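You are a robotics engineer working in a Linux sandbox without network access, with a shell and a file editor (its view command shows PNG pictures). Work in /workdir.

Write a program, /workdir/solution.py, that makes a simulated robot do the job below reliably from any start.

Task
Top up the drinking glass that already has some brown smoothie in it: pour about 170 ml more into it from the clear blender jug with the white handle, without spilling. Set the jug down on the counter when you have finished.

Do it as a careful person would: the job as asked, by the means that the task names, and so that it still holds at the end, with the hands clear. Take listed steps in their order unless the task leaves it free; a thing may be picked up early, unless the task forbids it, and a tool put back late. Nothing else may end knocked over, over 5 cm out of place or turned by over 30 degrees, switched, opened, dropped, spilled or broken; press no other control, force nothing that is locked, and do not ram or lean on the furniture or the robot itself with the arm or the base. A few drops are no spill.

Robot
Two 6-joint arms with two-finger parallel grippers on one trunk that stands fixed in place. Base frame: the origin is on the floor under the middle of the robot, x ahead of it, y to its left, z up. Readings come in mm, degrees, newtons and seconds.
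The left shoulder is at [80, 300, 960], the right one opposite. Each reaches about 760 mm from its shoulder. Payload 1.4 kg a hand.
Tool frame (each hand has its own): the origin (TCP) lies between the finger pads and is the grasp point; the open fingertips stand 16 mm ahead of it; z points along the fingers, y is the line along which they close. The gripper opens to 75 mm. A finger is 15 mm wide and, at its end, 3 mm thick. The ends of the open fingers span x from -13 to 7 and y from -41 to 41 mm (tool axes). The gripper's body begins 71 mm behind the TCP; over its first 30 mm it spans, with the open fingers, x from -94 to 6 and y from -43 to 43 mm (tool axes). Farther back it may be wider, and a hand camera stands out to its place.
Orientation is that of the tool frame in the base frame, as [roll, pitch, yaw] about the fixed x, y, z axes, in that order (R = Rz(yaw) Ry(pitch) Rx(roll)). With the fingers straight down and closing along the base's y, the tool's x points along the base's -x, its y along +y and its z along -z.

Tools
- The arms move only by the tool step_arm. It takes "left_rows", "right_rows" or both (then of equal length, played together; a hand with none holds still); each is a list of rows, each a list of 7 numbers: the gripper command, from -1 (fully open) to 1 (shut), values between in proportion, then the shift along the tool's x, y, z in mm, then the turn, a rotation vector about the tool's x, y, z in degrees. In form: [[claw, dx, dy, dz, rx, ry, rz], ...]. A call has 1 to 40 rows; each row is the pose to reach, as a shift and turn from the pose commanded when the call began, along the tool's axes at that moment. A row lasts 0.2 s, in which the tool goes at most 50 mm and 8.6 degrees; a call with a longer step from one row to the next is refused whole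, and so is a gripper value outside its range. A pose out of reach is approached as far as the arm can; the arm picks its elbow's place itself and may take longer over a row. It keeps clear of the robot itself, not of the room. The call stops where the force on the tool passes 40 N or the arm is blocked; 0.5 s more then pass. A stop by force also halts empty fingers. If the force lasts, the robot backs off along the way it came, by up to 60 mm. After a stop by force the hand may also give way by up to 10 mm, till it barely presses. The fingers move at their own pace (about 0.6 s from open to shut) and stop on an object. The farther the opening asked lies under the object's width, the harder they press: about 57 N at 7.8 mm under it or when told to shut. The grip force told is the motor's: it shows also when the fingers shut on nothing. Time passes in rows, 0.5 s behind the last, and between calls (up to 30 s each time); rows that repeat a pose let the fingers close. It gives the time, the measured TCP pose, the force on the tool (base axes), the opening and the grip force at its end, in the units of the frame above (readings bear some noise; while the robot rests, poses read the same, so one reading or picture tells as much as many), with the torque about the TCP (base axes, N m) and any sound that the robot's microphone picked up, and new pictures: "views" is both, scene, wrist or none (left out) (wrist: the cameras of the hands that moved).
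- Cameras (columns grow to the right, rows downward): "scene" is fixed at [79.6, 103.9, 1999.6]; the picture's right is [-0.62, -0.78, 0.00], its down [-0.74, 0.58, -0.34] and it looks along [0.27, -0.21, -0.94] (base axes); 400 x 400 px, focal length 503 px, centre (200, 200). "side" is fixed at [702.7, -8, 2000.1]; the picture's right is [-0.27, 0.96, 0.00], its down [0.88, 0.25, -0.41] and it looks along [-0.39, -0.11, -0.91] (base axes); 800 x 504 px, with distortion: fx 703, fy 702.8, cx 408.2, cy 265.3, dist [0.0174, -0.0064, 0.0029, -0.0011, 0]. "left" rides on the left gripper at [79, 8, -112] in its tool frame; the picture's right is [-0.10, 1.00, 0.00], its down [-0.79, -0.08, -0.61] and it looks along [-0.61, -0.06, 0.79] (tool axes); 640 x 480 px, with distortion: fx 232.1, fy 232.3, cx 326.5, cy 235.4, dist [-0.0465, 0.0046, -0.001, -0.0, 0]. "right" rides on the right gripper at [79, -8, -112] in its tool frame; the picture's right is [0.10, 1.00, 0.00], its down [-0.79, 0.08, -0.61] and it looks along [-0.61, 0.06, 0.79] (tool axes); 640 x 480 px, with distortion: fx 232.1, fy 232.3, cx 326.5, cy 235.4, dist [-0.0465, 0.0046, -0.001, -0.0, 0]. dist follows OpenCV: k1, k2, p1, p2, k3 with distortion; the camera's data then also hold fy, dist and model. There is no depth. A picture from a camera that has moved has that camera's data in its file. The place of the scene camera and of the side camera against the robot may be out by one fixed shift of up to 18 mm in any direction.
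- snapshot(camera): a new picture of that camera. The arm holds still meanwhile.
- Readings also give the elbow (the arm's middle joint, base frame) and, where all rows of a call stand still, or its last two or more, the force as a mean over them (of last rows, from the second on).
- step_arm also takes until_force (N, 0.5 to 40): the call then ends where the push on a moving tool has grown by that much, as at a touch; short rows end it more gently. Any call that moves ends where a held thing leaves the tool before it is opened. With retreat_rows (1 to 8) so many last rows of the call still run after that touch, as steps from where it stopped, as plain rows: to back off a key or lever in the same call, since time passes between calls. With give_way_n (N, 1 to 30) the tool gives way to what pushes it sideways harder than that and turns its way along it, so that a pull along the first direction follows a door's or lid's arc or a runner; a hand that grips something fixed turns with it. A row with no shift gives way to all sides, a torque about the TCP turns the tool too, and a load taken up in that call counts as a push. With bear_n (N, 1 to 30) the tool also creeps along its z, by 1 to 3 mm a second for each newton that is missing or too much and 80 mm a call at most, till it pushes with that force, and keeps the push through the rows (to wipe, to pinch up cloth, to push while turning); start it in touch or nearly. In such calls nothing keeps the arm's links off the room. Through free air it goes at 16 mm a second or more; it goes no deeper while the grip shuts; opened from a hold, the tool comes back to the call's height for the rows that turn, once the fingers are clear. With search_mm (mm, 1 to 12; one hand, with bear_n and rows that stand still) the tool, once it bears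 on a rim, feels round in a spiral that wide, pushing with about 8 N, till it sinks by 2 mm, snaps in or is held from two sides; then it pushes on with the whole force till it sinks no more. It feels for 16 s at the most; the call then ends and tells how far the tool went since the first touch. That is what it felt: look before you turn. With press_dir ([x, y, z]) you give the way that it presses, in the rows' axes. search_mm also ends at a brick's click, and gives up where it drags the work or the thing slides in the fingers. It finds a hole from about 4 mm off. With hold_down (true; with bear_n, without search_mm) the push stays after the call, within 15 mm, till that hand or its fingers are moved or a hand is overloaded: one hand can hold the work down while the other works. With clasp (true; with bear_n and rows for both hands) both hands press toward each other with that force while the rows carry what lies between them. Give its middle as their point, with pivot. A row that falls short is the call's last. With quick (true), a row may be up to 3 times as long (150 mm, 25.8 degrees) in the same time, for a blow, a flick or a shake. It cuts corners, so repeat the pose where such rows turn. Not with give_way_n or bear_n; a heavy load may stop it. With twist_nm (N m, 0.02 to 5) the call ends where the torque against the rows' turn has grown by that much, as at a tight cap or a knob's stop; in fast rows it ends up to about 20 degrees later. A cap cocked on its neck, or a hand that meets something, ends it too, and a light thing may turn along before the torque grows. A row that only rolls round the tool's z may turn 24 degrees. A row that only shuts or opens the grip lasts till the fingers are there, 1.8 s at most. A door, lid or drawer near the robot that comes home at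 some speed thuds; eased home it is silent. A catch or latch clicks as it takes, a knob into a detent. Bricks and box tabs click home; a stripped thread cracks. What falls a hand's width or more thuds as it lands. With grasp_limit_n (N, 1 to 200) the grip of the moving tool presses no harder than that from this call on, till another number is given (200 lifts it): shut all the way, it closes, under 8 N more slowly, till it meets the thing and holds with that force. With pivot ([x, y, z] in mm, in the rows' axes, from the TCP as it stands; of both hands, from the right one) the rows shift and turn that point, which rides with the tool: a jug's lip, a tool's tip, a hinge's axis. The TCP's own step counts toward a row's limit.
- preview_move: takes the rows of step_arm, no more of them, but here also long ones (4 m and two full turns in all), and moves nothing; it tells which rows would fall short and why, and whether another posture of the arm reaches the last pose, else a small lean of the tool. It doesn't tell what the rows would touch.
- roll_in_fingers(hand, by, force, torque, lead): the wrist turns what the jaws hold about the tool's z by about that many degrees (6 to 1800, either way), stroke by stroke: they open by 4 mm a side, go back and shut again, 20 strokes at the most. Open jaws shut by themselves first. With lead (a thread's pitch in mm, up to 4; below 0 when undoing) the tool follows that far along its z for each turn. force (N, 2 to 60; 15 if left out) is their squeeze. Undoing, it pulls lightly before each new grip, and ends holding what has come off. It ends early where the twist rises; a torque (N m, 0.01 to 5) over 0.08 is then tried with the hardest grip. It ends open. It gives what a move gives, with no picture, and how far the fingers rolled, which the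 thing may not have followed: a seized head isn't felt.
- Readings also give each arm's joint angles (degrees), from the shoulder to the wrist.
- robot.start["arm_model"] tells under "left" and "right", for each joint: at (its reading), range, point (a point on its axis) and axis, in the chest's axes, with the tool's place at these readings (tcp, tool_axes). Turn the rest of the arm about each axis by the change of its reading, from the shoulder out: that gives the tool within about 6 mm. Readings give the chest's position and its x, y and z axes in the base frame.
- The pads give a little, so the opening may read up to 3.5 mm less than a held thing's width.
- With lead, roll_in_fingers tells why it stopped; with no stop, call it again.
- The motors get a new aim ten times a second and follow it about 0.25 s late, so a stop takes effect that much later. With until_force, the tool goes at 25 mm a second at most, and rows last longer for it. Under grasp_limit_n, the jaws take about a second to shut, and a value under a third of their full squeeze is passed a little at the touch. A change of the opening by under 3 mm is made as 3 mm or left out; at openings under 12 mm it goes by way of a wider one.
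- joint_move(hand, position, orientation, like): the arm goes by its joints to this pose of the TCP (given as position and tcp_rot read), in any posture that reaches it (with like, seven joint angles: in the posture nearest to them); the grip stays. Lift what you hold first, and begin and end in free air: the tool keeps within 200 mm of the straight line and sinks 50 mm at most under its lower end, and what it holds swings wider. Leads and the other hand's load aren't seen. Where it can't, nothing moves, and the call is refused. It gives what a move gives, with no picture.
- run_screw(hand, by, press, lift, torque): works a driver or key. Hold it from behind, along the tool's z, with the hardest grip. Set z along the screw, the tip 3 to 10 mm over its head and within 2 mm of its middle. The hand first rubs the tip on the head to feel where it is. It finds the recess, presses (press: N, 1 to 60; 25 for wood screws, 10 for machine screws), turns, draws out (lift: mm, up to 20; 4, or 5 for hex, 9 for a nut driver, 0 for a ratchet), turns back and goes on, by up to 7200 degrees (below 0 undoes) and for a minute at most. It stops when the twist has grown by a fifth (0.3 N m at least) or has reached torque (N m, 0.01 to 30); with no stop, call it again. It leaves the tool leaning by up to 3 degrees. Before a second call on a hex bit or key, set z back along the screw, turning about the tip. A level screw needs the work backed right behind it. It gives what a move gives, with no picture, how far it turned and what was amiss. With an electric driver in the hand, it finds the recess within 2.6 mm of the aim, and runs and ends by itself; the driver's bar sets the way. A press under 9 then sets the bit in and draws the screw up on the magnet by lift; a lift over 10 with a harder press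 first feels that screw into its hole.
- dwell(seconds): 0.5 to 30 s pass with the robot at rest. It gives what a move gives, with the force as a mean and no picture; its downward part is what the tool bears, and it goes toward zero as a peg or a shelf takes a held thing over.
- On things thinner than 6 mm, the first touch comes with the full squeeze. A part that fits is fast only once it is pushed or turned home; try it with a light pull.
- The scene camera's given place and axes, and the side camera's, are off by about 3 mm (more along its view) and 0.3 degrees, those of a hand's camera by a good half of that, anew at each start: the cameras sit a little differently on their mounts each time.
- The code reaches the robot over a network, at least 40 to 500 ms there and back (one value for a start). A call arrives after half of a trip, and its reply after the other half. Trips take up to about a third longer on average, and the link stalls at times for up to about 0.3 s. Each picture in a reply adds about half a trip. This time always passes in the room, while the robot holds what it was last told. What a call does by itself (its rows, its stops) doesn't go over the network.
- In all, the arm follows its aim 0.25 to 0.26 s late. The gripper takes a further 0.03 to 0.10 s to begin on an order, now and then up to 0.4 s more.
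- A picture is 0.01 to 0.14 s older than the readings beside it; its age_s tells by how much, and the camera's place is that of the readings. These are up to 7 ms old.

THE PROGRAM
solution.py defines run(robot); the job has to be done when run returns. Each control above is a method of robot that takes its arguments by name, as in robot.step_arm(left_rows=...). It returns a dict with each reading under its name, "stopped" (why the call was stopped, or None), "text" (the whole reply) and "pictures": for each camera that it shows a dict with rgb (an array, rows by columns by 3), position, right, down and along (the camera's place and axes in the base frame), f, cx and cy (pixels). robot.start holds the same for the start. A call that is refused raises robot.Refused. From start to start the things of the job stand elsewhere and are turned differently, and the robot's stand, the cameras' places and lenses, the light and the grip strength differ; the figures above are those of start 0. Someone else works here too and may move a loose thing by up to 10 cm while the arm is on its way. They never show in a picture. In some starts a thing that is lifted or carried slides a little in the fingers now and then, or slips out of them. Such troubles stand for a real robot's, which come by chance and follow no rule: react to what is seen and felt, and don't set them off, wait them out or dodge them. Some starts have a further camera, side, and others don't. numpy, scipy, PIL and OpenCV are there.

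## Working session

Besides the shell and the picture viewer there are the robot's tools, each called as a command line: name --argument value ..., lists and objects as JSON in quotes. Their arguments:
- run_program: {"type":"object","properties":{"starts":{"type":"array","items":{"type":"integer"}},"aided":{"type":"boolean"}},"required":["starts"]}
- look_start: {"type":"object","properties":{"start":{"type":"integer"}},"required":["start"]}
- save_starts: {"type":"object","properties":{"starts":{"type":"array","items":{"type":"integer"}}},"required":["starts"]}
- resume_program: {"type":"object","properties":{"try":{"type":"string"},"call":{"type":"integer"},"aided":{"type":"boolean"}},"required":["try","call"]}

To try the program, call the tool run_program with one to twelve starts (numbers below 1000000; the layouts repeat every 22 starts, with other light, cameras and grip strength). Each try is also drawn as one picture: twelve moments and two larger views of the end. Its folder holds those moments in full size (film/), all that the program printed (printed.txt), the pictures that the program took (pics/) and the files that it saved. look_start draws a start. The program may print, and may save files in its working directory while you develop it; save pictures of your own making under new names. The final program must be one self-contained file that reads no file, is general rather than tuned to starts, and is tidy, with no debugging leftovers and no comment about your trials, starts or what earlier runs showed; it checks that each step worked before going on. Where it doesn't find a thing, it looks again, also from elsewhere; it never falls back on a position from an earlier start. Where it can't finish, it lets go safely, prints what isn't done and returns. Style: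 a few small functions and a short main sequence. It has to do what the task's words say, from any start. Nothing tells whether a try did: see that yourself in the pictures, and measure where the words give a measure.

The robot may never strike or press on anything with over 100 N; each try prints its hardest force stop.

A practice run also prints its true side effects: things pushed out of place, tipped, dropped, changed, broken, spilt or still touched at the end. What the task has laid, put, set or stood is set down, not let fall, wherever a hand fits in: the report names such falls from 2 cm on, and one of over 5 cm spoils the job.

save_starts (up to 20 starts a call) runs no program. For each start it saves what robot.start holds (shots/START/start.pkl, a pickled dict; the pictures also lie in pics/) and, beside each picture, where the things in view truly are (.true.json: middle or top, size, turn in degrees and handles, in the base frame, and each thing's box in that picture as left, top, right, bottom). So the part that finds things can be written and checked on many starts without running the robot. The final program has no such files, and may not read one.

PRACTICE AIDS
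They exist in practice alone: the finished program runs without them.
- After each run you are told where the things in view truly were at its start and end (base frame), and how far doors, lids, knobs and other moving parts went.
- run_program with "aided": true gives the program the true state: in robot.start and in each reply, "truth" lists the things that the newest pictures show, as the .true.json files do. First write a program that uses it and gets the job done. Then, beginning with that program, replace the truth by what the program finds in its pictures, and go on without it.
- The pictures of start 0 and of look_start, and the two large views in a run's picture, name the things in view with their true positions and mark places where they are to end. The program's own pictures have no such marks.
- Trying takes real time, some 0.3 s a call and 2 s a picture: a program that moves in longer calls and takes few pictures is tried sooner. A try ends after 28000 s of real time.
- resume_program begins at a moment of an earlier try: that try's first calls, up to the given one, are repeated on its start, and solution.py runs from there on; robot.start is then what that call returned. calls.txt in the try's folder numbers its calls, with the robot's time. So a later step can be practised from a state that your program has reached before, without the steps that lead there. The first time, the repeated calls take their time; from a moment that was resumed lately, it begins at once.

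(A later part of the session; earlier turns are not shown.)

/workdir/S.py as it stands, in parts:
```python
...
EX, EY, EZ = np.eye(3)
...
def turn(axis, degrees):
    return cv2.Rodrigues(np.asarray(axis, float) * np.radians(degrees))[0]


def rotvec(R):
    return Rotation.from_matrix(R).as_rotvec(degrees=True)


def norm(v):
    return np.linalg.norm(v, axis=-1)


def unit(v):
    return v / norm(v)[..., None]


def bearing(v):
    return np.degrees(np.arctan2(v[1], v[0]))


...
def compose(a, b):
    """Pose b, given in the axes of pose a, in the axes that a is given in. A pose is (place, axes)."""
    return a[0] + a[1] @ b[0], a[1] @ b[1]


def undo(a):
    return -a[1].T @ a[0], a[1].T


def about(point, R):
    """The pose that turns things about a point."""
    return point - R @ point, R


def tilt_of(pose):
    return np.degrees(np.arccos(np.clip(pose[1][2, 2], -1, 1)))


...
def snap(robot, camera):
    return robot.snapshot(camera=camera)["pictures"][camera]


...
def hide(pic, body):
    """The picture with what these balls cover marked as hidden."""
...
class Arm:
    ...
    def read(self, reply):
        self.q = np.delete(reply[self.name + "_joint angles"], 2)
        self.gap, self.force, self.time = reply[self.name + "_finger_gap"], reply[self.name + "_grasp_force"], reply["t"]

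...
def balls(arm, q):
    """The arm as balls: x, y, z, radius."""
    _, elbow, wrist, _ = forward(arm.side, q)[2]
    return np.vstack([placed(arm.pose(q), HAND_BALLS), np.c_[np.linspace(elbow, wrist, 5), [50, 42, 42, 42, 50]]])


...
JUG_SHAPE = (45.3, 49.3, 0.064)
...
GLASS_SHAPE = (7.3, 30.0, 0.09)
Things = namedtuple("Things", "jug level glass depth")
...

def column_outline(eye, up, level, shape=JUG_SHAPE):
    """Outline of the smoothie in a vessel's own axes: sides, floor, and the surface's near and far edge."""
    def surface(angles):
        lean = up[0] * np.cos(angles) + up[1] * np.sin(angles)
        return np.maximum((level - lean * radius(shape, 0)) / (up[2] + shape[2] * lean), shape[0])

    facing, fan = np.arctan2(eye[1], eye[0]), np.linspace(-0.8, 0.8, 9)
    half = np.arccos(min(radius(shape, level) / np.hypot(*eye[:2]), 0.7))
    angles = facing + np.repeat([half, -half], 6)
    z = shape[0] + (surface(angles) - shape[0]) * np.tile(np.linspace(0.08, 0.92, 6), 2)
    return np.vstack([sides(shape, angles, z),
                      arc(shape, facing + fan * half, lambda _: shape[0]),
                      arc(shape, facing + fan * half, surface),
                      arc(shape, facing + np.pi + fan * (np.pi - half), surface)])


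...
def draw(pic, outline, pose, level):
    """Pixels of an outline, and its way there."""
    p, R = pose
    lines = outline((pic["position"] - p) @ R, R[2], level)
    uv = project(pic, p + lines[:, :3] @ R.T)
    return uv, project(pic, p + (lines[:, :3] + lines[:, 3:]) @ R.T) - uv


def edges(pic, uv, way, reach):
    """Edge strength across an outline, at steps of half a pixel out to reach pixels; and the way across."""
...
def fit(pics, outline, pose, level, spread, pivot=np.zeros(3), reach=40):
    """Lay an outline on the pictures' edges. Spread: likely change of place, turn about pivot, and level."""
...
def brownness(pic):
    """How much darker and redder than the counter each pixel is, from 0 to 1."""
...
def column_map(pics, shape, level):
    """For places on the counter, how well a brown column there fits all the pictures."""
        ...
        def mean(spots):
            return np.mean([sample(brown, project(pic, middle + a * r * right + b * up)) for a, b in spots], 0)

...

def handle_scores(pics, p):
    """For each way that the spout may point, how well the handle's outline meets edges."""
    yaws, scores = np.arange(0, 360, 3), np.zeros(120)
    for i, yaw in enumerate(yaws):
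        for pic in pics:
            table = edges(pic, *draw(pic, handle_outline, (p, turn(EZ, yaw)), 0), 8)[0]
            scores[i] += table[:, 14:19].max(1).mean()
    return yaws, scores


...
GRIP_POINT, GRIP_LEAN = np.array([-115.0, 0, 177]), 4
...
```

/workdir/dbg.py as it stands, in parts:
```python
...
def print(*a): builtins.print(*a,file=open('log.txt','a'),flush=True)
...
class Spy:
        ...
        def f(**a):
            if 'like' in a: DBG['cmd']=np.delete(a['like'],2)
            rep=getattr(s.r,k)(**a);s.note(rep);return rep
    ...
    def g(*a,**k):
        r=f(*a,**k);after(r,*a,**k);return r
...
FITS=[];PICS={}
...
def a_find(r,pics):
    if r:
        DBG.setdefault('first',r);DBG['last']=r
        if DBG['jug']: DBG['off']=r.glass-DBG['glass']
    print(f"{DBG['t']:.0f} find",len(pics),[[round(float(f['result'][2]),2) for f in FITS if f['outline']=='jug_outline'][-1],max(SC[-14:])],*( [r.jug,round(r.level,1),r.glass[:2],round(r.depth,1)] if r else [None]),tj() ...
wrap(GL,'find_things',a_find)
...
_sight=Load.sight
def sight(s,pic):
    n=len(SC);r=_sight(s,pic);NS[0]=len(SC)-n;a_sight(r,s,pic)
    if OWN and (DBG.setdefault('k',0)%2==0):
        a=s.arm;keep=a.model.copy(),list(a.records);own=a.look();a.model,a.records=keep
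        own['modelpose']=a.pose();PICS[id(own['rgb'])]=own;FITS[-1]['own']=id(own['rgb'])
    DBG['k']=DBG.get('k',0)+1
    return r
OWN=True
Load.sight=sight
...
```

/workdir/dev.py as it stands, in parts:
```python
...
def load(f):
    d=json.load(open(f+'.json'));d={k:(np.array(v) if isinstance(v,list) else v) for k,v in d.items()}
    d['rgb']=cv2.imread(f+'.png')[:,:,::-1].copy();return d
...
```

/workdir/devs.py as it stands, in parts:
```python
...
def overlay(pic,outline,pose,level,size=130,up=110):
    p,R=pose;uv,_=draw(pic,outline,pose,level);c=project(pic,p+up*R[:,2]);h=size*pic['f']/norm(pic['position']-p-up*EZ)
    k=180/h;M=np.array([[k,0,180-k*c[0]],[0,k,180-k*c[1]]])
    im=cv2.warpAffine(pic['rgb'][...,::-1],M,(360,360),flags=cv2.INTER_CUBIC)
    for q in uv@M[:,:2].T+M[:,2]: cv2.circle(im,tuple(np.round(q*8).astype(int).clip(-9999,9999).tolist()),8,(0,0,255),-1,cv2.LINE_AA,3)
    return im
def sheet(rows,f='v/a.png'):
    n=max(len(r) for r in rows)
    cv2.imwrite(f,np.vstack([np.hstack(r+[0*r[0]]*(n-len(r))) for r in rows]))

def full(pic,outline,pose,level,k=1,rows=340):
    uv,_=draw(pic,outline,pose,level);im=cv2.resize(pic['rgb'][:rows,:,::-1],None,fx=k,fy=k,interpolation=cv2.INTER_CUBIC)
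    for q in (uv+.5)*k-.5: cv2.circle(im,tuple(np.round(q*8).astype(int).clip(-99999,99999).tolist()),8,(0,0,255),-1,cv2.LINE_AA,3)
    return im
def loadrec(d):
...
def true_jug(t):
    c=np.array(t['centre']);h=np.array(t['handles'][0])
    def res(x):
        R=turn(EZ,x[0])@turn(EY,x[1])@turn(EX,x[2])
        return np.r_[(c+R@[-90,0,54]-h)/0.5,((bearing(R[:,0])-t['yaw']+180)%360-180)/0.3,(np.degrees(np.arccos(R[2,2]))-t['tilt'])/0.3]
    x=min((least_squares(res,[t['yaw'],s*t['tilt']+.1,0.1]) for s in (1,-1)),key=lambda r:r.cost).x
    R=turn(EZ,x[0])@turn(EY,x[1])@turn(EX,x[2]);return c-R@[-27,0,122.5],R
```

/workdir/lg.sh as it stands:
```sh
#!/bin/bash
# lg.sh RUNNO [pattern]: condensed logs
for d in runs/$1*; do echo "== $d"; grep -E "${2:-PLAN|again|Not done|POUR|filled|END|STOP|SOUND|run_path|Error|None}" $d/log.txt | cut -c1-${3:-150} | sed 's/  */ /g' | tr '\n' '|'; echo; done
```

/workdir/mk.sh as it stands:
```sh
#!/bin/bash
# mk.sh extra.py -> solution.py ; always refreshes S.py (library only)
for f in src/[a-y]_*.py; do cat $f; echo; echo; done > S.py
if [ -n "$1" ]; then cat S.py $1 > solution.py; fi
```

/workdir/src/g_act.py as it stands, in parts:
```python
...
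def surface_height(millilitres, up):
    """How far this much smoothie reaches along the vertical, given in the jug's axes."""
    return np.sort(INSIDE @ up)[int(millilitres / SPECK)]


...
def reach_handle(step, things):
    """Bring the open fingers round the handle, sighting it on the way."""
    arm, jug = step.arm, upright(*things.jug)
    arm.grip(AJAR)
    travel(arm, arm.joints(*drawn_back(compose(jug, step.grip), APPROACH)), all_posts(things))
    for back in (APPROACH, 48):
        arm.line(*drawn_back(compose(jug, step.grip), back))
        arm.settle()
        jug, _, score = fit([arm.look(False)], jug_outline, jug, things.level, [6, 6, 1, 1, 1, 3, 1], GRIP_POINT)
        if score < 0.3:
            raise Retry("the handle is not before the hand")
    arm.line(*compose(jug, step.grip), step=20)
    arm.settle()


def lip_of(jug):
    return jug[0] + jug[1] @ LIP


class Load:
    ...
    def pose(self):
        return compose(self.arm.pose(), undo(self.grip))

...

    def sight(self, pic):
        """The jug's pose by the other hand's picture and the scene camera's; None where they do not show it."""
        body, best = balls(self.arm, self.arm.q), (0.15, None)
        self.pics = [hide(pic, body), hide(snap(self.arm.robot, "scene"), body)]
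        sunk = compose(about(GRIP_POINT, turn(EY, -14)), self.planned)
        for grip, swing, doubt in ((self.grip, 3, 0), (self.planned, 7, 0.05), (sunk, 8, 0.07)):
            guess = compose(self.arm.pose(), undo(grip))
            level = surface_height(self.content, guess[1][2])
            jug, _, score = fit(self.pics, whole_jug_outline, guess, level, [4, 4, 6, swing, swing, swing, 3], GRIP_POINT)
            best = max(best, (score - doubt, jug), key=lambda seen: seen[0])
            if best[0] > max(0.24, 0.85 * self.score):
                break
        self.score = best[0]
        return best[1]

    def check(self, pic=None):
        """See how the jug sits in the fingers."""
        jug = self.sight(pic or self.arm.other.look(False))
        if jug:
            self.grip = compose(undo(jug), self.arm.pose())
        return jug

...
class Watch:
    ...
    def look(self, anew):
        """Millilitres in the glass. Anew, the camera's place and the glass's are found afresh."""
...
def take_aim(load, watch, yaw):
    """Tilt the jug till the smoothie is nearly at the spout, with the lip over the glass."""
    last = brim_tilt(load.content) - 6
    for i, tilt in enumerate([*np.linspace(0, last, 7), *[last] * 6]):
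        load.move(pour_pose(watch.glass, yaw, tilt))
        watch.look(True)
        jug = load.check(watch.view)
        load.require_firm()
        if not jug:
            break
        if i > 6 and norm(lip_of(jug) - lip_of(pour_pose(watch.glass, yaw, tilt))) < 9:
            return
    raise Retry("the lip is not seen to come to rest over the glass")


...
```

```bash
cd /workdir; head -24 runs/040_start5/log.txt | cut -c1-170 | sed 's/  */ /g'; cat > p30.py <<'E'
from devs import *
import sys
F=loadrec(sys.argv[1]);G=[f for f in F if f['outline']=='jug_outline' and len(f['pics'])==1]
print([(round(f['t']),round(f['result'][2],2)) for f in G])
G=[f for f in G if f['result'][2]<.36][:4]
r=[full(f['pics'][0],jug_outline,*f['result'][:2],rows=400) for f in G];r+=[0*r[0]]*(len(r)%2)
cv2.imwrite('v/a.png',np.vstack([np.hstack(r[i:i+2]) for i in range(0,len(r),2)]))
E
python p30.py runs/040_start5
```

```text
13 find 3 [0.36, 0.46] [ 625.6 -128.1 -102.9] 97.7 [590.9 160.1] 40.9 true yaw -102.0 tilt 0 [640.0, -109.0, 1063.0] [597. 157. 940.]
PLAN L- p3 s0 turn -103 (5.14) [-60. 50.]
25 inspect [0.38, 0.41]
Trying again: the handle is not before the hand
38 find 3 [0.38, 0.46] [ 625.7 -127.9 -103.1] 97.8 [590.7 160.1] 40.8 true yaw -102.0 tilt 0 [640.0, -109.0, 1063.0] [597. 157. 940.]
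PLAN L- p10 s0 turn -103 (5.08) [-60. 50.]
50 inspect [0.37, 0.41]
65 reach [0.5, 0.51] [ 632.6 -136.8 949.8] -99 true yaw -102.0 tilt 0 [640.0, -109.0, 1063.0]
80 find 3 [0.42, 0.45] [ 579.1 -86.2 -103.6] 97.9 [590.5 160.1] 41.2 true yaw -102.0 tilt 0 [593.0, -67.0, 1063.0] [597. 157. 940.]
PLAN L- p10 s0 turn -104 (4.56) [-59. 50.]
92 inspect [0.39, 0.41]
Trying again: the handle is not before the hand
104 find 3 [0.42, 0.45] [ 579.3 -86.4 -103.3] 97.9 [591.5 159.8] 41.5 true yaw -102.0 tilt 0 [593.0, -67.0, 1063.0] [597. 157. 940.]
PLAN L- p10 s0 turn -103 (4.55) [-59. 50.]
114 inspect [0.4, 0.4]
130 reach [0.53, 0.54] [585.9 -92.1 948.6] -100 true yaw -102.0 tilt 0 [593.0, -67.0, 1063.0]
145 find 3 [0.4, 0.44] [ 525.6 -37.3 -104.3] 98.3 [590.6 159.9] 41.4 true yaw -104.0 tilt 0 [538.0, -19.0, 1063.0] [597. 157. 940.]
PLAN L- p10 s0 POUR -60 (3.44) 
153 inspect [0.4, 0.42]
168 reach [0.52, 0.54] [529. -42.5 945.9] -102 true yaw -104.0 tilt 0 [538.0, -19.0, 1063.0]
174 check [0.22, 0.23, 0.22] gap 17.2 [ 2.1 -3. 6.9] [-2.8 3.4 -1. ] err [ 1.4 10.1 -0.1] [-0.5 1.2 0.4] 1
177 check [0.22, 0.21, 0.2] gap 17.2 [ 5.1 -8.7 9.7] [-3.7 2. -3. ] err [-0.4 9.5 -0.9] [-2. -0. -1.] 1
180 check [0.25] gap 17.2 [ 5.3 -5.5 6.3] [-3.1 3.6 -1.7] err [-0.7 11.1 -1.1] [-1.4 1. 0.3] 2
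180 glass low 0.2 0.26
[(34, np.float64(0.14)), (58, np.float64(0.5)), (60, np.float64(0.51)), (101, np.float64(0.2)), (124, np.float64(0.53)), (126, np.float64(0.54)), (161, np.float64(0.52)), (164, np.float64(0.54))]
```

View /workdir/v/a.png

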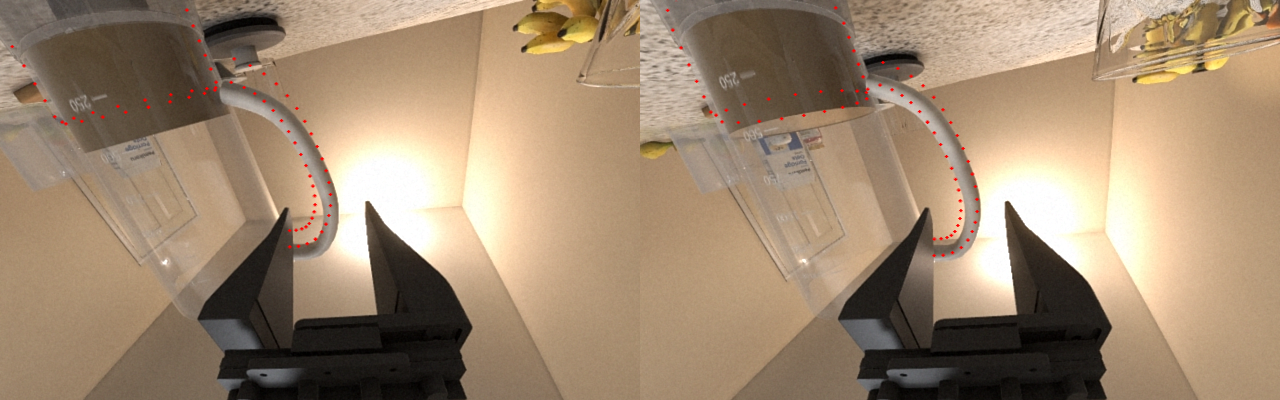

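```bash
cd /workdir; cat > p31.py <<'E'
from devs import *
import glob
from multiprocessing import Pool
SP=[[6,6,1,1,1,3,1],[6,6,5,1,1,3,1],[6,6,6,2,2,3,1],[8,8,8,1,1,3,1]]
def one(d):
    F=loadrec(d);G=[f for f in F if f['outline']=='jug_outline' and len(f['pics'])==1];out=[]
    for f in G:
        rs=[fit(f['pics'],jug_outline,*f['start'],sp,GRIP_POINT) for sp in SP];g=lambda j:j[0]+j[1]@GRIP_POINT
        best=max(rs,key=lambda r:r[2])
        out.append([r[2]*100 for r in rs]+[norm(g(r[0])-g(best[0])) for r in rs]+list(g(best[0])-g(f['start'][0]))+[tilt_of(best[0])])
    return d,np.array(out)
if __name__=='__main__':
    R=Pool(2).map(one,sorted(glob.glob('runs/039*')+glob.glob('runs/040*')))
    A=np.vstack([a for _,a in R]);print(len(A),A.mean(0),A.min(0),A.max(0),sep='\n')
    for d,a in R:
        for r in a:
            if r[:4].min()<42 or r[4:8].max()>4: print(d[5:],r.round())
E
time python p31.py
```

```text
49
[50.  53.3 53.4 53.2  2.6  0.4  0.2  0.6 -0.  -0.2  2.8  1.2]
[13.9 42.  42.2 41.9  0.   0.   0.   0.  -5.3 -4.1 -2.9  0.2]
[61.9 62.1 62.2 62.1 15.1  1.8  1.8  4.6  5.5  6.6 14.1  2.6]
039_start12 [41. 43. 44. 44.  6.  0.  0.  0. -0.  3.  7.  0.]
039_start12 [41. 42. 42. 42.  2.  1.  0.  1.  0.  1.  3.  1.]
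039_start5 [14. 57. 57. 56. 14.  0.  0.  5. -2. -2. 12.  2.]
039_start5 [50. 55. 54. 54. 10.  0.  1.  2. -1. -1.  9.  1.]
039_start9 [49. 51. 51. 50.  5.  1.  0.  0. -1. -1.  3.  1.]
040_start5 [14. 55. 55. 54. 15.  0.  0.  2. -1. -0. 14.  2.]
040_start5 [50. 55. 54. 54.  9.  0.  1.  1. -1. -0.  9.  1.]
040_start5 [20. 57. 58. 57. 11.  0.  0.  0. -1.  1.  9.  2.]
040_start5 [53. 57. 57. 57.  7.  0.  0.  0. -1.  1.  8.  1.]
040_start5 [52. 53. 54. 53.  4.  0.  0.  0. -2. -0.  5.  2.]
real	0m13.142s
user	0m21.145s
sys	0m0.898s
```

```bash
cd /workdir; sed -i 's/\[6, 6, 1, 1, 1, 3, 1\], GRIP_POINT/[6, 6, 6, 1.5, 1.5, 3, 1], GRIP_POINT/' src/g_act.py; cat > p32.py <<'E'
from devs import *
import sys
from multiprocessing import Pool
def bymodel(own):
    p,R=compose(own['modelpose'],undo(own['tool']))
    return dict(own,position=p+R@own['position'],**{k:R@own[k] for k in('right','down','along')})
def run1(s):
    F=loadrec(f'runs/040_start{s}');out=[];grips={}
    off0=[g for g in F if g['outline']=='glass_outline' and len(g['pics'])==1][3];off=(off0['result'][0][0]-off0['glass'])*[1,1,0]
    for f in F:
        if not f.get('own'): continue
        T=true_jug(f['jug']);T=(T[0]+off,T[1]);own=f['own'];lv=f['start'][1];row=[f['jug']['tilt']]
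        for name,pics,sw in (('two',f['pics'],3),('two2',f['pics'],1.5),('reg',f['pics']+[own],3),('model',f['pics']+[bymodel(own)],3)):
            g=grips.get(name) or compose(undo(f['result'][0]),own['modelpose'])
            j,_,sc=fit(pics,whole_jug_outline,compose(own['modelpose'],undo(g)),lv,[4,4,6,sw,sw,sw,3],GRIP_POINT)
            grips[name]=compose(undo(j),own['modelpose'])
            row+=[norm((lip_of(j)-lip_of(T))[:2]),norm(j[0]-T[0]),norm(rotvec(j[1]@T[1].T)[:2]),sc*100]
        out.append(row)
    return s,np.array(out)
if __name__=='__main__':
    print('two | two narrow | reg | model : lip, foot, tilt err, score')
    for s,a in Pool(2).map(run1,(5,15,16,19,20,0)):
        for n,m in (('pour',a[:,0]>45),('low ',a[:,0]<20)):
            print(s,n,m.sum(),*[f'{a[m,i].mean():3.0f}/{a[m,i].max():2.0f} {a[m,i+1].mean():2.0f} {a[m,i+2].mean():.1f} {a[m,i+3].mean():.0f} |' for i in range(1,17,4)])
E
time python p32.py
```

```text
two | two narrow | reg | model : lip, foot, tilt err, score
5 pour 11   6/14  8 3.1 21 |   5/ 8  8 2.1 21 |   4/ 6  8 2.4 21 |   3/ 8  8 3.1 19 |
5 low  13   7/12  7 1.7 24 |   6/ 9  7 1.5 24 |   5/ 8  8 1.7 21 |   5/ 8  8 1.7 21 |
15 pour 11   4/11  9 1.8 24 |   3/ 7  5 1.8 24 |   4/ 7 11 1.1 22 |   4/ 6 10 1.0 23 |
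15 low  6   4/ 8 10 1.0 28 |   8/12  9 1.5 28 |   5/10  5 1.5 23 |   7/17  5 2.2 23 |
16 pour 11   3/ 5  6 1.0 26 |   2/ 3  5 0.7 26 |   4/ 7  8 1.0 25 |   7/10  7 1.1 23 |
16 low  10   2/ 4  8 1.7 30 |   2/ 4  8 1.8 30 |   3/ 6  8 1.7 24 |   3/ 7  8 1.7 24 |
19 pour 10   3/ 4  6 1.1 28 |   2/ 3  7 1.2 28 |   2/ 4  6 1.7 26 |   4/ 8  7 1.3 25 |
19 low  12   4/ 8  7 1.4 30 |   4/ 7  7 1.3 30 |   3/ 8  6 1.0 24 |   4/10  7 1.5 25 |
20 pour 12   8/18 11 1.8 25 |   7/ 8 11 1.8 25 |   9/11  8 1.7 24 |   9/13  8 1.9 24 |
20 low  12   7/11 11 1.6 31 |   7/11 11 1.6 31 |   8/14  9 1.5 26 |   8/13 10 1.7 26 |
0 pour 12  10/17 17 2.0 24 |  15/18 16 1.9 24 |   9/11 13 1.2 24 |  14/21 16 1.4 22 |
0 low  7  11/16  9 1.5 27 |  13/20 10 2.2 26 |  11/14  9 1.7 23 |  11/14  9 1.8 23 |
real	1m23.525s
user	2m43.379s
sys	0m0.581s
```

```bash
cd /workdir; cat > p33.py <<'E'
from devs import *
from p32 import bymodel
from multiprocessing import Pool
def run1(s):
    F=loadrec(f'runs/040_start{s}');out=[];r=np.random.default_rng(s)
    for f in [f for f in F if f.get('own')][::3]:
        T=f['result'][0];own=bymodel(f['own']);lv=f['start'][1];row=[]
        d=unit(r.normal(0,1,3)*[1,2,1]);far=compose(T,about(GRIP_POINT,turn(d,20)));mid=compose(T,about(GRIP_POINT,turn(d,11)));mid=(mid[0]+r.normal(0,3,3),mid[1])
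        for pics in (f['pics'],f['pics']+[own]):
            for st,sw in ((T,2),(far,2),(mid,2),(mid,7),(far,8)):
                j,_,sc=fit(pics,whole_jug_outline,st,lv,[4,4,6,sw,sw,sw,3],GRIP_POINT);row+=[sc*100,norm(rotvec(j[1]@T[1].T))]
        out.append(row)
    return np.array(out)
if __name__=='__main__':
    A=np.vstack(Pool(2).map(run1,(5,15,16,19,20,0)));print(len(A))
    for k,n in enumerate('two true,two far,two mid,two mid wide,two far wide,3 true,3 far,3 mid,3 mid wide,3 far wide'.split(',')):
        sc,e=A[:,2*k],A[:,2*k+1];ok=e<6;rel=sc/A[:,10*(k//5)]
        print(n,f'ok {ok.mean():.2f}','ok scores',np.percentile(sc[ok],[0,10,50]) if ok.any() else '','bad',(np.percentile(sc[~ok],[50,90,100]),100*np.percentile(rel[~ok],[50,90,100])) if (~ok).any() else '')
E
time python p33.py
```

```text
48
two true ok 1.00 ok scores [17.8 21.7 26.7] bad 
two far ok 0.00 ok scores  bad (array([15.2, 20.2, 23.3]), array([54.7, 77.5, 96.7]))
two mid ok 0.73 ok scores [19.7 22.4 25.6] bad (array([20.6, 26.2, 27.7]), array([80.8, 88.9, 89.3]))
two mid wide ok 1.00 ok scores [18.8 21.9 26.4] bad 
two far wide ok 0.83 ok scores [18.5 21.  26.7] bad (array([21.2, 24. , 27.5]), array([79.9, 88.3, 88.9]))
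3 true ok 1.00 ok scores [17.6 19.1 23. ] bad 
3 far ok 0.00 ok scores  bad (array([13.4, 17.5, 19.1]), array([57.4, 77.5, 87.6]))
3 mid ok 0.79 ok scores [16.5 19.  22.3] bad (array([18.4, 20.9, 23.8]), array([86.3, 93.5, 97.1]))
3 mid wide ok 0.98 ok scores [17.6 19.2 23.3] bad (array([22.4, 22.4, 22.4]), array([94.4, 94.4, 94.4]))
3 far wide ok 0.92 ok scores [17.  18.8 23.6] bad (array([14.7, 17.2, 17.7]), array([64.5, 89.3, 97.5]))
real	1m10.058s
user	2m16.434s
sys	0m0.580s
```

```bash
cd /workdir; python - <<'E'
def sub(f,a,b,n=1):
    s=open(f).read();assert a in s,(f,a);open(f,'w').write(s.replace(a,b))
s=open('src/g_act.py').read()
i=s.index('    def sight(');j=s.index('    def check(')
s=s[:i]+'''    def sight(self, pic):
        """The jug's pose by the other hand's picture, the scene camera's and this hand's; None if unseen."""
        body, best = balls(self.arm, self.arm.q), (0.12, None)
        self.pics = [hide(pic, body), hide(snap(self.arm.robot, "scene"), body)]
        pics, sunk = self.pics + [self.arm.look(False)], compose(about(GRIP_POINT, turn(EY, -14)), self.planned)
        for grip, swing, doubt in ((self.grip, 2.5, 0), (self.planned, 7, 0.015), (sunk, 8, 0.03)):
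            guess, spread = compose(self.arm.pose(), undo(grip)), [4, 4, 6, swing, swing, swing, 3]
            level = surface_height(self.content, guess[1][2])
            jug, _, score = fit(pics, whole_jug_outline, guess, level, spread, GRIP_POINT)
            best = max(best, (score - doubt, jug), key=lambda seen: seen[0])
            if best[0] > max(0.18, 0.92 * self.score):
                break
        self.score = best[0]
        return best[1]

'''+s[j:]
open('src/g_act.py','w').write(s)
sub('src/g_act.py','''        watch.look(True)
        jug = load.check(watch.view)''','''        watch.look(True)
        load.arm.look(tilt > 40)
        jug = load.check(watch.view)''')
sub('src/g_act.py','''        load.arm.look(tilt > 40)
''','''        if tilt > 40:
            load.arm.look()
''')
sub('dbg.py','OWN=True','OWN=False')
E
./mk.sh dbg.py; grep find runs/039_start13/log.txt | cut -c1-120; cat > p34.py <<'E'
from devs import *
import sys
F=loadrec(sys.argv[1]);G=[f for f in F if f['outline']=='jug_outline' and len(f['pics'])==3]
rows=[]
for f in G[:2]: rows.append([overlay(p,jug_outline,*f['result'][:2]) for p in f['pics']])
for f in G: print(round(f['t']),round(f['result'][2],2),[round(fit([p],jug_outline,*f['result'][:2],[2,2,2,0,0,2,1])[2],2) for p in f['pics']],round(fit(f['pics'],whole_jug_outline,*f['result'][:2],[2,2,2,0,0,2,1])[2],2),round(fit(f['pics'],jug_outline,*f['result'][:2],[5,5,4,0,0,4,4])[2],2))
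sheet(rows)
E
python p34.py runs/039_start13
```

```text
5 find 3 [0.27, 0.43] None true yaw -11.0 tilt 0 [560.0, -232.0, 1063.0] [595. -14. 940.]
12 find 3 [0.25, 0.4] None true yaw -11.0 tilt 0 [560.0, -232.0, 1063.0] [595. -14. 940.]
19 find 3 [0.26, 0.4] None true yaw -11.0 tilt 0 [560.0, -232.0, 1063.0] [595. -14. 940.]
26 find 3 [0.28, 0.43] None true yaw -11.0 tilt 0 [560.0, -232.0, 1063.0] [595. -14. 940.]
33 find 3 [0.36, 0.4] [ 578.3 -247.   -12.1] 98.4 [591.2 -26.8] 40.0 true yaw -11.0 tilt 0 [560.0, -232.0, 1063.0] [595.
70 find 3 [0.28, 0.44] None true yaw 48.0 tilt 0 [567.0, -252.0, 1063.0] [595. -14. 940.]
77 find 3 [0.42, 0.39] [ 577.2 -243.7   47.8] 98.6 [591.2 -26.6] 40.2 true yaw 48.0 tilt 0 [567.0, -252.0, 1063.0] [595.
176 find 3 [0.42, 0.43] [ 575.6 -250.2   46.7] 78.7 [589.  -26.5] 86.0 true yaw 49.0 tilt 0 [563.0, -257.0, 1063.0] [595
5 0.27 [np.float64(0.29), np.float64(0.28), np.float64(0.0)] 0.21 0.28
12 0.25 [np.float64(0.28), np.float64(0.23), np.float64(0.0)] 0.19 0.27
19 0.26 [np.float64(0.24), np.float64(0.29), np.float64(0.0)] 0.17 0.27
26 0.28 [np.float64(0.3), np.float64(0.31), np.float64(0.0)] 0.2 0.28
33 0.36 [np.float64(0.38), np.float64(0.4), np.float64(0.38)] 0.32 0.37
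41 0.37 [np.float64(0.45), np.float64(0.36), np.float64(0.37)] 0.33 0.37
70 0.28 [np.float64(0.3), np.float64(0.29), np.float64(0.0)] 0.21 0.28
77 0.42 [np.float64(0.39), np.float64(0.51), np.float64(0.38)] 0.35 0.42
85 0.42 [np.float64(0.51), np.float64(0.38), np.float64(0.39)] 0.35 0.42
176 0.42 [np.float64(0.45), np.float64(0.42), np.float64(0.43)] 0.34 0.42
```

View /workdir/v/a.png

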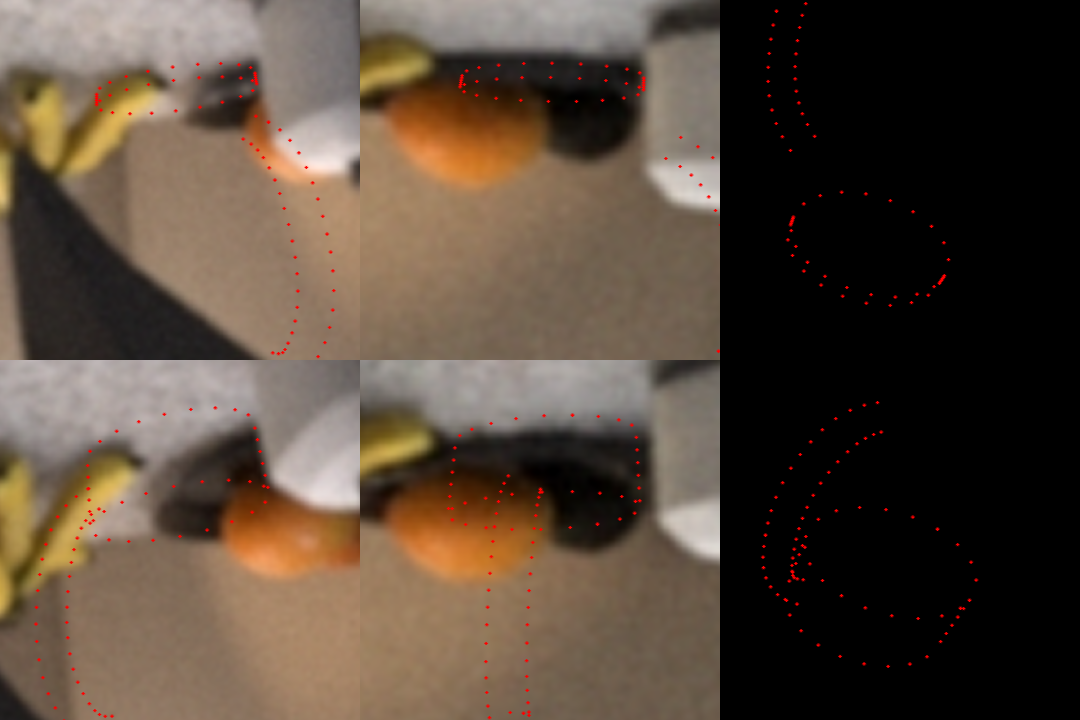

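```bash
cd /workdir; cat > p35.py <<'E'
from devs import *
import sys
F=loadrec(sys.argv[1])
for t in sorted({f['t'] for f in F if f['outline']=='column_outline'})[:6]:
    G=[f for f in F if f['outline']=='column_outline' and f['t']==t];T=true_jug(G[0]['jug'])[0]
    print(round(t),[(('T' if norm((f['result'][0][0]-T)[:2])<25 else ''),*f['result'][0][0][:2].round().astype(int).tolist(),round(f['result'][1]),round(100*f['result'][2])) for f in sorted(G,key=lambda f:-f['result'][2])[:4]],[(i,round(100*f['result'][2])) for i,f in enumerate(G) if norm((f['result'][0][0]-T)[:2])<25])
G=[f for f in F if f['outline']=='column_outline'];pics=G[0]['pics']
cv2.imwrite('v/a.png',np.vstack([np.hstack([p['rgb'][:340,:,::-1][::-1,::-1] for p in pics[:2]]),np.hstack([np.repeat((brownness(p)*255).astype(np.uint8)[:340,:,None][::-1,::-1],3,2) for p in pics[:2]])]))
E
python p35.py runs/039_start13; cat p22.py
```

```text
5 [('', 831, 430, 53, 45), ('', 829, 429, 54, 45), ('T', 576, -247, 100, 39), ('T', 576, -247, 99, 39)] [(0, 39), (2, 39), (6, 39), (8, 39), (9, 39)]
12 [('', 858, 443, 90, 36), ('T', 577, -246, 99, 36), ('T', 577, -246, 99, 36), ('T', 577, -246, 99, 36)] [(0, 36), (1, 36), (7, 36), (9, 36), (10, 36)]
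19 [('', 836, 396, 62, 40), ('T', 580, -244, 98, 39), ('T', 580, -244, 98, 39), ('T', 580, -244, 98, 39)] [(0, 39), (1, 39), (3, 39), (4, 39), (8, 39), (10, 39), (11, 39), (13, 39)]
26 [('', 825, 427, 61, 45), ('', 825, 427, 60, 45), ('T', 576, -247, 100, 39), ('T', 576, -248, 100, 39)] [(0, 39), (1, 39), (6, 39), (8, 39), (9, 39), (12, 39)]
33 [('T', 577, -246, 99, 37), ('T', 577, -246, 99, 37), ('T', 577, -246, 99, 37), ('T', 577, -246, 99, 37)] [(0, 37), (1, 37), (7, 37), (9, 37), (10, 36)]
70 [('', 829, 429, 53, 45), ('', 829, 427, 60, 44), ('T', 580, -246, 99, 41), ('T', 580, -246, 99, 41)] [(0, 41), (1, 41), (7, 41), (9, 41), (13, 40)]
from devs import *
import S as lib
from multiprocessing import Pool
S=pickle.load(open('v/set.pkl','rb'))
def one(i):
    d,t,pics,T,g=S[i];t0=time.time();sc=[]
    f0=lib.fit
    def f(*a,**k):
        r=f0(*a,**k)
        if a[1] is jug_outline: sc.append(r[2])
        return r
    lib.fit=f;g0=lib.find_glass
    def fg(*a):
        r=g0(*a);sc.append(r[2]);return r
    lib.find_glass=fg
    r=lib.find_things(pics);lib.fit=f0;lib.find_glass=g0
    if not r: return d,f'NONE {np.round(sc,2).tolist()}'
    off=r.glass[:2]-g[:2];e=r.jug[:2]-T[0][:2]-off;ey=(r.jug[2]-bearing(T[1][:,0])+180)%360-180
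    return d,f"{'BAD ' if norm(e)>12 or abs(ey)>6 or norm(off)>25 else ''}{r.level:.0f}/{r.depth:.0f} {min(sc):.2f}"+(f' {time.time()-t0:.0f}s' if i==0 else '')
if __name__=='__main__':
    last=None
    for d,o in Pool(4).map(one,range(len(S))):
        if d!=last: print('\n',d,end=' ');last=d
        print(o,end=' | ')
```

View /workdir/v/a.png

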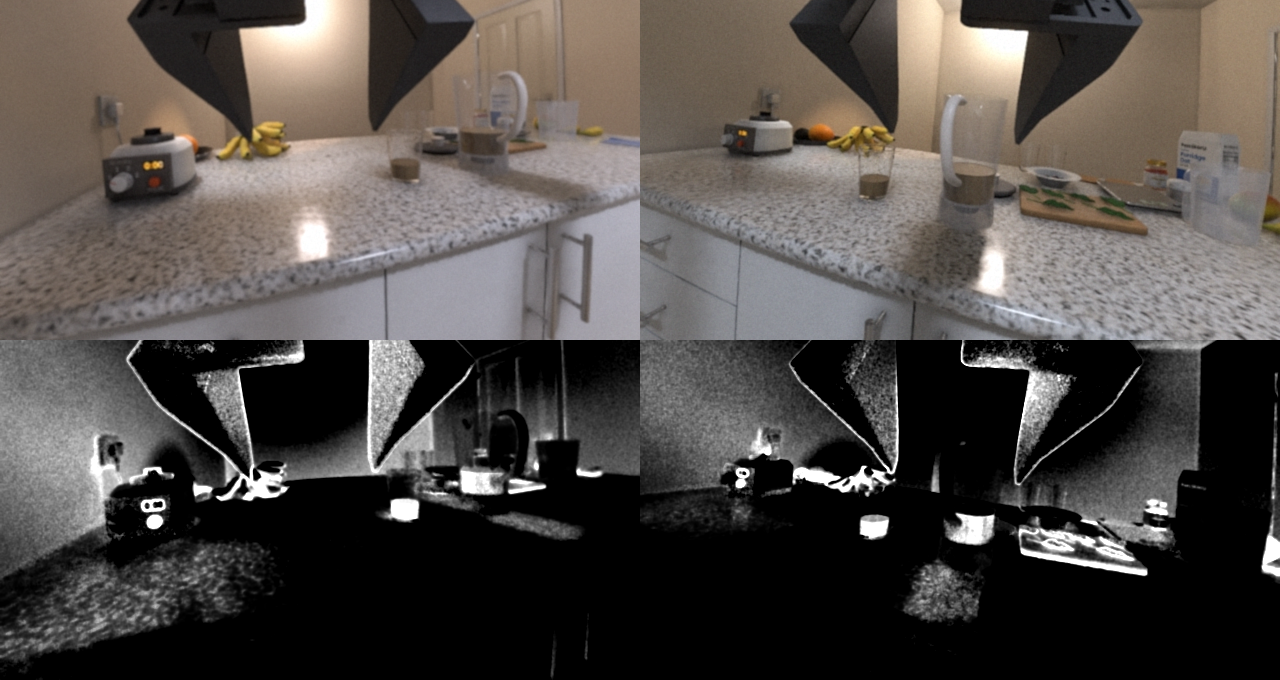

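```bash
cd /workdir; python - <<'E'
s=open('src/e_see.py').read()
i=s.index('def handle_scores(')
s=s[:i]+'''def find_columns(pics, outline, shape, levels, taken=()):
    """Places where a brown column of about one of these heights may stand, the best first: pose, level, score."""
    fits = []
    for level in levels:
        places, scores = column_map(pics, shape, level)
        for place in taken:
            scores[norm(places - place) < 100] = 0
        for _ in range(7):
            place = places[np.unravel_index(scores.argmax(), scores.shape)]
            scores[norm(places - place) < 40] = 0
            fits.append(fit(pics, outline, (place, np.eye(3)), level, [15, 15, 0, 0, 0, 0, 14]))
    fits.sort(key=lambda found: max(0, abs(found[1] - np.mean(levels)) - 35) / 50 - found[2])
    return [a for i, a in enumerate(fits) if all(norm(a[0][0] - b[0][0]) > 50 for b in fits[:i])]


def find_glass(pics, jug):
    return find_columns(pics, glass_outline, GLASS_SHAPE, (45, 80), [jug[0]])[0]


def jug_round(pics, column, level):
    """The jug that best fits round this column, with its handle where that meets most edges."""
    def score(pose):
        return sum(edges(pic, *draw(pic, handle_outline, pose, 0), 8)[0][:, 14:19].max(1).mean() for pic in pics)

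    pose = max(((column[0], turn(EZ, yaw)) for yaw in range(0, 360, 3)), key=score)
    return fit(pics, whole_jug_outline, pose, level, [5, 5, 0, 0, 0, 4, 4])


def find_things(pics):
    """The jug and the glass, or None where the pictures do not show both well."""
    columns = find_columns(pics, column_outline, JUG_SHAPE, (72, 92))[:3]
    jug, level, good = max((jug_round(pics, pose, level) for pose, level, _ in columns), key=lambda found: found[2])
    glass, depth, fair = find_glass(pics, jug)
    if good < 0.24 or fair < 0.3:
        return None
    return Things(np.r_[jug[0][:2], bearing(jug[1][:, 0])], level, glass[0], depth)
'''
open('src/e_see.py','w').write(s)
s=open('dbg.py').read()
s=s.replace("[[round(float(f['result'][2]),2) for f in FITS if f['outline']=='jug_outline'][-1],max(SC[-14:])]","SC[-17:-14],max(SC[-14:])")
open('dbg.py','w').write(s)
E
./mk.sh dbg.py; cat > p36.py <<'E'
from devs import *
import S as lib,glob,sys
from multiprocessing import Pool
def one(d):
    F=loadrec(d);out=[]
    for t in sorted({f['t'] for f in F if f['outline']=='column_outline'})[:5]:
        f=[f for f in F if f['outline']=='column_outline' and f['t']==t][0];T=true_jug(f['jug']);g=f['glass'];sc=[];gs=[]
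        f0=lib.jug_round;g0=lib.find_columns
        def fj(*a): r=f0(*a);sc.append(r);return r
        def fg(*a): r=g0(*a);gs[:]=r;return r
        lib.jug_round=fj;lib.find_columns=fg;r=lib.find_things(f['pics']);lib.jug_round=f0;lib.find_columns=g0
        tj=[x for x in sc if norm((x[0][0]-T[0])[:2])<30];tg=[x for x in gs if norm((x[0][0]-g)[:2])<30]
        if not r: print(d,t,'NONE',[round(x[2],2) for x in sc],len(tj));continue
        off=r.glass[:2]-g[:2];e=r.jug[:2]-T[0][:2]-off;ey=(r.jug[2]-bearing(T[1][:,0])+180)%360-180
        out.append([norm(e),abs(ey),norm(off),100*tj[0][2],100*max([x[2] for x in sc if x is not tj[0]]+[0]),100*tg[0][2],100*max([x[2] for x in gs if x is not tg[0]]+[0])])
    return out
if __name__=='__main__':
    A=np.array(sum(Pool(2).map(one,sorted(sum([glob.glob(f'runs/{a}*') for a in sys.argv[1:]],[]))),[]))
    print(len(A),'err yaw off jug false glass false');print(np.percentile(A,[0,10,50,90,100],axis=0))
E
time python p36.py 038 039 040
```

```text
61 err yaw off jug false glass false
[[ 2.4  0.   5.2 29.   0.  39.6 11.6]
 [ 3.5  0.1  5.6 30.6 11.1 41.8 16.4]
 [ 5.5  0.6  9.  35.6 12.9 45.6 19.7]
 [ 7.6  1.3 14.9 37.7 17.4 48.5 22.6]
 [ 9.3  1.6 19.6 39.  20.5 50.5 25.9]]
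real	2m10.102s
user	3m57.750s
sys	0m1.688s
```

run_program --starts '[222,224,226,230,231,241,233,225,234,223]' --aided true

```text
start 222: the simulator could not run this start; take another

start 224: the program ran to its end; ended at 281 s after 290 calls; force stops 0; side effects: none; picture: runs/041_start224/film.png
truly, at the start (base frame, mm): blender jug middle [522.0, -184.0, 1063.0], turned -27.0 degrees; patterned glass middle [685.0, 74.0, 997.0], turned 33.0 degrees; top left drawer middle [624.0, 345.0, 813.0], slid to 0.0 (shut 0.0, open 475.0); blender speed dial middle [647.0, 500.0, 993.0], turned to 0.0 degrees (shut 0.0, open 135.0)
truly, at the end (base frame, mm): blender jug middle [513.0, -210.0, 1063.0], turned 10.0 degrees; patterned glass middle [685.0, 74.0, 997.0], turned 33.0 degrees
truly, parts that move: top left drawer slides from 0 (shut) to 475 (open) mm: 0 at the start, 0 to 0 on the way, 0 at the end; blender speed dial turns from 0 (shut) to 135 (open) degrees: 0 at the start, 0 to 0 on the way, 0 at the end; pulse button slides from 0 (shut) to 4 (open) mm: -0 at the start, -0 to -0 on the way, -0 at the end

start 226: the program ran to its end; ended at 265 s after 297 calls; force stops 0; side effects: none; picture: runs/041_start226/film.png
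truly, at the start (base frame, mm): blender jug middle [499.0, -85.0, 1063.0], turned -112.0 degrees; patterned glass middle [467.0, 123.0, 997.0], turned -110.0 degrees; top left drawer middle [574.0, 495.0, 813.0], slid to 0.0 (shut 0.0, open 475.0); pulse button middle [603.0, 590.0, 986.0], slid to -0.0 (shut 0.0, open 4.0); spinach leaf middle [643.0, -363.0, 960.0], turned -101.0 degrees; spinach leaf middle [656.0, -486.0, 958.0], turned -124.0 degrees; dish cloth middle [465.0, -828.0, 941.0], its own corners [[350.0, -784.0, 941.0], [351.0, -785.0, 943.0], [569.0, -769.0, 943.0], [569.0, -767.0, 941.0]], 52% lying open
truly, at the end (base frame, mm): blender jug middle [502.0, -87.0, 1063.0], turned -111.0 degrees; patterned glass middle [467.0, 123.0, 997.0], turned -110.0 degrees
truly, parts that move: top left drawer slides from 0 (shut) to 475 (open) mm: 0 at the start, 0 to 0 on the way, 0 at the end; pulse button slides from 0 (shut) to 4 (open) mm: -0 at the start, -0 to -0 on the way, -0 at the end

start 230: the simulator could not run this start; take another

start 231: the program ran to its end; ended at 258 s after 270 calls; force stops 0; side effects: none; picture: runs/041_start231/film.png
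truly, at the start (base frame, mm): blender jug middle [435.0, -259.0, 1063.0], turned -4.0 degrees; patterned glass middle [638.0, 80.0, 997.0], turned -23.0 degrees; pulse button middle [603.0, 490.0, 986.0], slid to -0.0 (shut 0.0, open 4.0); top left drawer middle [574.0, 395.0, 813.0], slid to 0.0 (shut 0.0, open 475.0); blender speed dial middle [597.0, 550.0, 993.0], turned to 0.0 degrees (shut 0.0, open 135.0); spinach leaf middle [643.0, -463.0, 960.0], turned -101.0 degrees; blender base middle [697.0, 525.0, 1005.0], turned -90.0 degrees
truly, at the end (base frame, mm): blender jug middle [433.0, -255.0, 1063.0], turned -5.0 degrees; patterned glass middle [638.0, 80.0, 997.0], turned -23.0 degrees; pulse button middle [603.0, 490.0, 986.0], slid to -0.0 (shut 0.0, open 4.0)
truly, parts that move: pulse button slides from 0 (shut) to 4 (open) mm: -0 at the start, -0 to -0 on the way, -0 at the end; top left drawer slides from 0 (shut) to 475 (open) mm: 0 at the start, 0 to 0 on the way, 0 at the end; blender speed dial turns from 0 (shut) to 135 (open) degrees: 0 at the start, 0 to 0 on the way, 0 at the end

start 241: the simulator could not run this start; take another

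start 233: the program ran to its end; ended at 307 s after 248 calls; force stops 0; side effects: none; picture: runs/041_start233/film.png
truly, at the start (base frame, mm): blender jug middle [560.0, -232.0, 1063.0], turned -11.0 degrees; patterned glass middle [595.0, -14.0, 997.0], turned -81.0 degrees; top left drawer middle [624.0, 445.0, 813.0], slid to 0.0 (shut 0.0, open 475.0); pulse button middle [653.0, 540.0, 986.0], slid to -0.0 (shut 0.0, open 4.0); blender speed dial middle [647.0, 600.0, 993.0], turned to 0.0 degrees (shut 0.0, open 135.0)
truly, at the end (base frame, mm): blender jug middle [571.0, -247.0, 1063.0], turned 54.0 degrees; patterned glass middle [595.0, -14.0, 997.0], turned -81.0 degrees
truly, parts that move: top left drawer slides from 0 (shut) to 475 (open) mm: 0 at the start, 0 to 0 on the way, 0 at the end; pulse button slides from 0 (shut) to 4 (open) mm: -0 at the start, -0 to -0 on the way, -0 at the end; blender speed dial turns from 0 (shut) to 135 (open) degrees: 0 at the start, 0 to 0 on the way, 0 at the end

start 225: the program ran to its end; ended at 46 s after 34 calls; force stops 0; side effects: none; picture: runs/041_start225/film.png
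truly, at the start (base frame, mm): blender jug middle [640.0, -109.0, 1063.0], turned -102.0 degrees; patterned glass middle [597.0, 157.0, 997.0], turned -31.0 degrees; right counter cupboard door middle [527.0, -279.0, 530.0], turned to 0.0 degrees (shut 0.0, open 108.0)
truly, at the end (base frame, mm): blender jug middle [640.0, -109.0, 1063.0], turned -102.0 degrees; patterned glass middle [597.0, 157.0, 997.0], turned -31.0 degrees
truly, parts that move: right counter cupboard door turns from 0 (shut) to 108 (open) degrees: 0 at the start, 0 to 0 on the way, 0 at the end

start 234: the program ran to its end; ended at 337 s after 307 calls; force stops 0; side effects: none; picture: runs/041_start234/film.png
truly, at the start (base frame, mm): blender jug middle [594.0, -164.0, 1063.0], turned -105.0 degrees; patterned glass middle [587.0, 124.0, 997.0], turned -7.0 degrees; top left drawer middle [624.0, 445.0, 813.0], slid to 0.0 (shut 0.0, open 475.0); pulse button middle [653.0, 540.0, 986.0], slid to -0.0 (shut 0.0, open 4.0)
truly, at the end (base frame, mm): blender jug middle [528.0, -118.0, 1063.0], turned -110.0 degrees; patterned glass middle [587.0, 124.0, 997.0], turned -7.0 degrees
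truly, parts that move: top left drawer slides from 0 (shut) to 475 (open) mm: 0 at the start, 0 to 0 on the way, 0 at the end; pulse button slides from 0 (shut) to 4 (open) mm: -0 at the start, -0 to -0 on the way, -0 at the end; blender speed dial turns from 0 (shut) to 135 (open) degrees: 0 at the start, 0 to 0 on the way, 0 at the end; drive coupling turns from 0 (shut) to 360 (open) degrees: 0 at the start, 0 to 0 on the way, 0 at the end

start 223: the program ran to its end; ended at 226 s after 261 calls; force stops 0; side effects: none; picture: runs/041_start223/film.png
truly, at the start (base frame, mm): blender jug middle [521.0, -297.0, 1063.0], turned 124.0 degrees; patterned glass middle [547.0, 56.0, 997.0], turned -136.0 degrees; pulse button middle [653.0, 490.0, 986.0], slid to -0.0 (shut 0.0, open 4.0); top left drawer middle [624.0, 395.0, 813.0], slid to 0.0 (shut 0.0, open 475.0); blender speed dial middle [647.0, 550.0, 993.0], turned to 0.0 degrees (shut 0.0, open 135.0)
truly, at the end (base frame, mm): blender jug middle [524.0, -292.0, 1063.0], turned 124.0 degrees; patterned glass middle [547.0, 56.0, 997.0], turned -136.0 degrees
truly, parts that move: pulse button slides from 0 (shut) to 4 (open) mm: -0 at the start, -0 to -0 on the way, -0 at the end; top left drawer slides from 0 (shut) to 475 (open) mm: 0 at the start, 0 to 0 on the way, 0 at the end; blender speed dial turns from 0 (shut) to 135 (open) degrees: 0 at the start, 0 to 0 on the way, 0 at the end
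```

```bash
cd /workdir; ./lg.sh 041 "" 90; cut -c1-170 runs/041_start225/log.txt | sed 's/  */ /g'
```

```text
== runs/041_start222
PLAN R+ p3 s0 POUR 100 (2.56) |81 POUR brim 68.5 have 99 goal 275|
== runs/041_start223
PLAN R+ p10 s0 POUR 80 (2.09) |70 POUR brim 69.5 have 107 goal 277|164 filled 88.8 ml 285|END 224.6 glass +181 jug -170|
== runs/041_start224
PLAN L+ p10 s25 turn 14 (4.33) [0. 0.]|PLAN L+ p3 s0 POUR 30 (3.07) |117 POUR brim 70.0 have 102 goal 276|247 filled 85.3 ml 270|END 279.5 glass +174 jug -171|
== runs/041_start225
PLAN L- p3 s0 turn -108 (5.16) [-60. 50.]|Trying again: the handle is not before the hand|Not done: no hand can take the jug's handle and pour from here. About 2 of the 170 ml were|END 43.3 glass +2 jug -1|
== runs/041_start226
PLAN R- p10 s0 POUR 10 (3.46) |71 POUR brim 70.0 have 102 goal 278|125 filled 87.0 ml 277|END 233.5 glass +172 jug -171|
== runs/041_start230
PLAN L+ p10 s0 POUR 20 (2.80) | STOPPED 66.3 stopped in row 5 (left hand): the arm was blocked; the commanded pose is no|123 POUR brim 69.0 have 102 goal 274|
== runs/041_start231
PLAN L+ p10 s0 POUR 20 (2.69) |73 POUR brim 69.0 have 100 goal 275|191 filled 87.8 ml 280|END 256.7 glass +172 jug -174|
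== runs/041_start233
PLAN R+ p15 s85 turn 53 (3.62) [0. 0.]|PLAN R+ p10 s0 POUR 80 (2.05) |138 POUR brim 69.0 have 101 goal 275|274 filled 90.6 ml 293|END 303.8 glass +196 jug -196|
== runs/041_start234
PLAN L- p10 s0 turn -110 (4.93) [-60. 50.]|PLAN L- p3 s0 POUR -50 (3.74) |148 POUR brim 69.0 have 100 goal 275|283 filled 90.8 ml 294|END 334.5 glass +192 jug -181|
== runs/041_start241
PLAN R+ p10 s25 turn 52 (3.99) [0. 0.]|PLAN L+ p10 s0 POUR 30 (2.75) |107 POUR brim 70.0 have 103 goal 277|
15 find 3 [0.42, 0.31, 0.09] 0.43 [ 632.1 -142.2 -102. ] 99.0 [593. 145.] 42.3 true yaw -102.0 tilt 0 [640.0, -109.0, 1063.0] [597. 157. 940.]
PLAN L- p3 s0 turn -108 (5.16) [-60. 50.]
28 inspect [0.37, 0.42]
Trying again: the handle is not before the hand
43 find 3 [0.27, 0.11, 0.09] 0.43 [ 633.3 -140.4 -150.3] 98.9 [592.7 145.1] 42.8 true yaw -102.0 tilt 0 [640.0, -109.0, 1063.0] [597. 157. 940.]
Not done: no hand can take the jug's handle and pour from here. About 2 of the 170 ml were last seen added to the glass.
END 43.3 glass +2 jug -1
```

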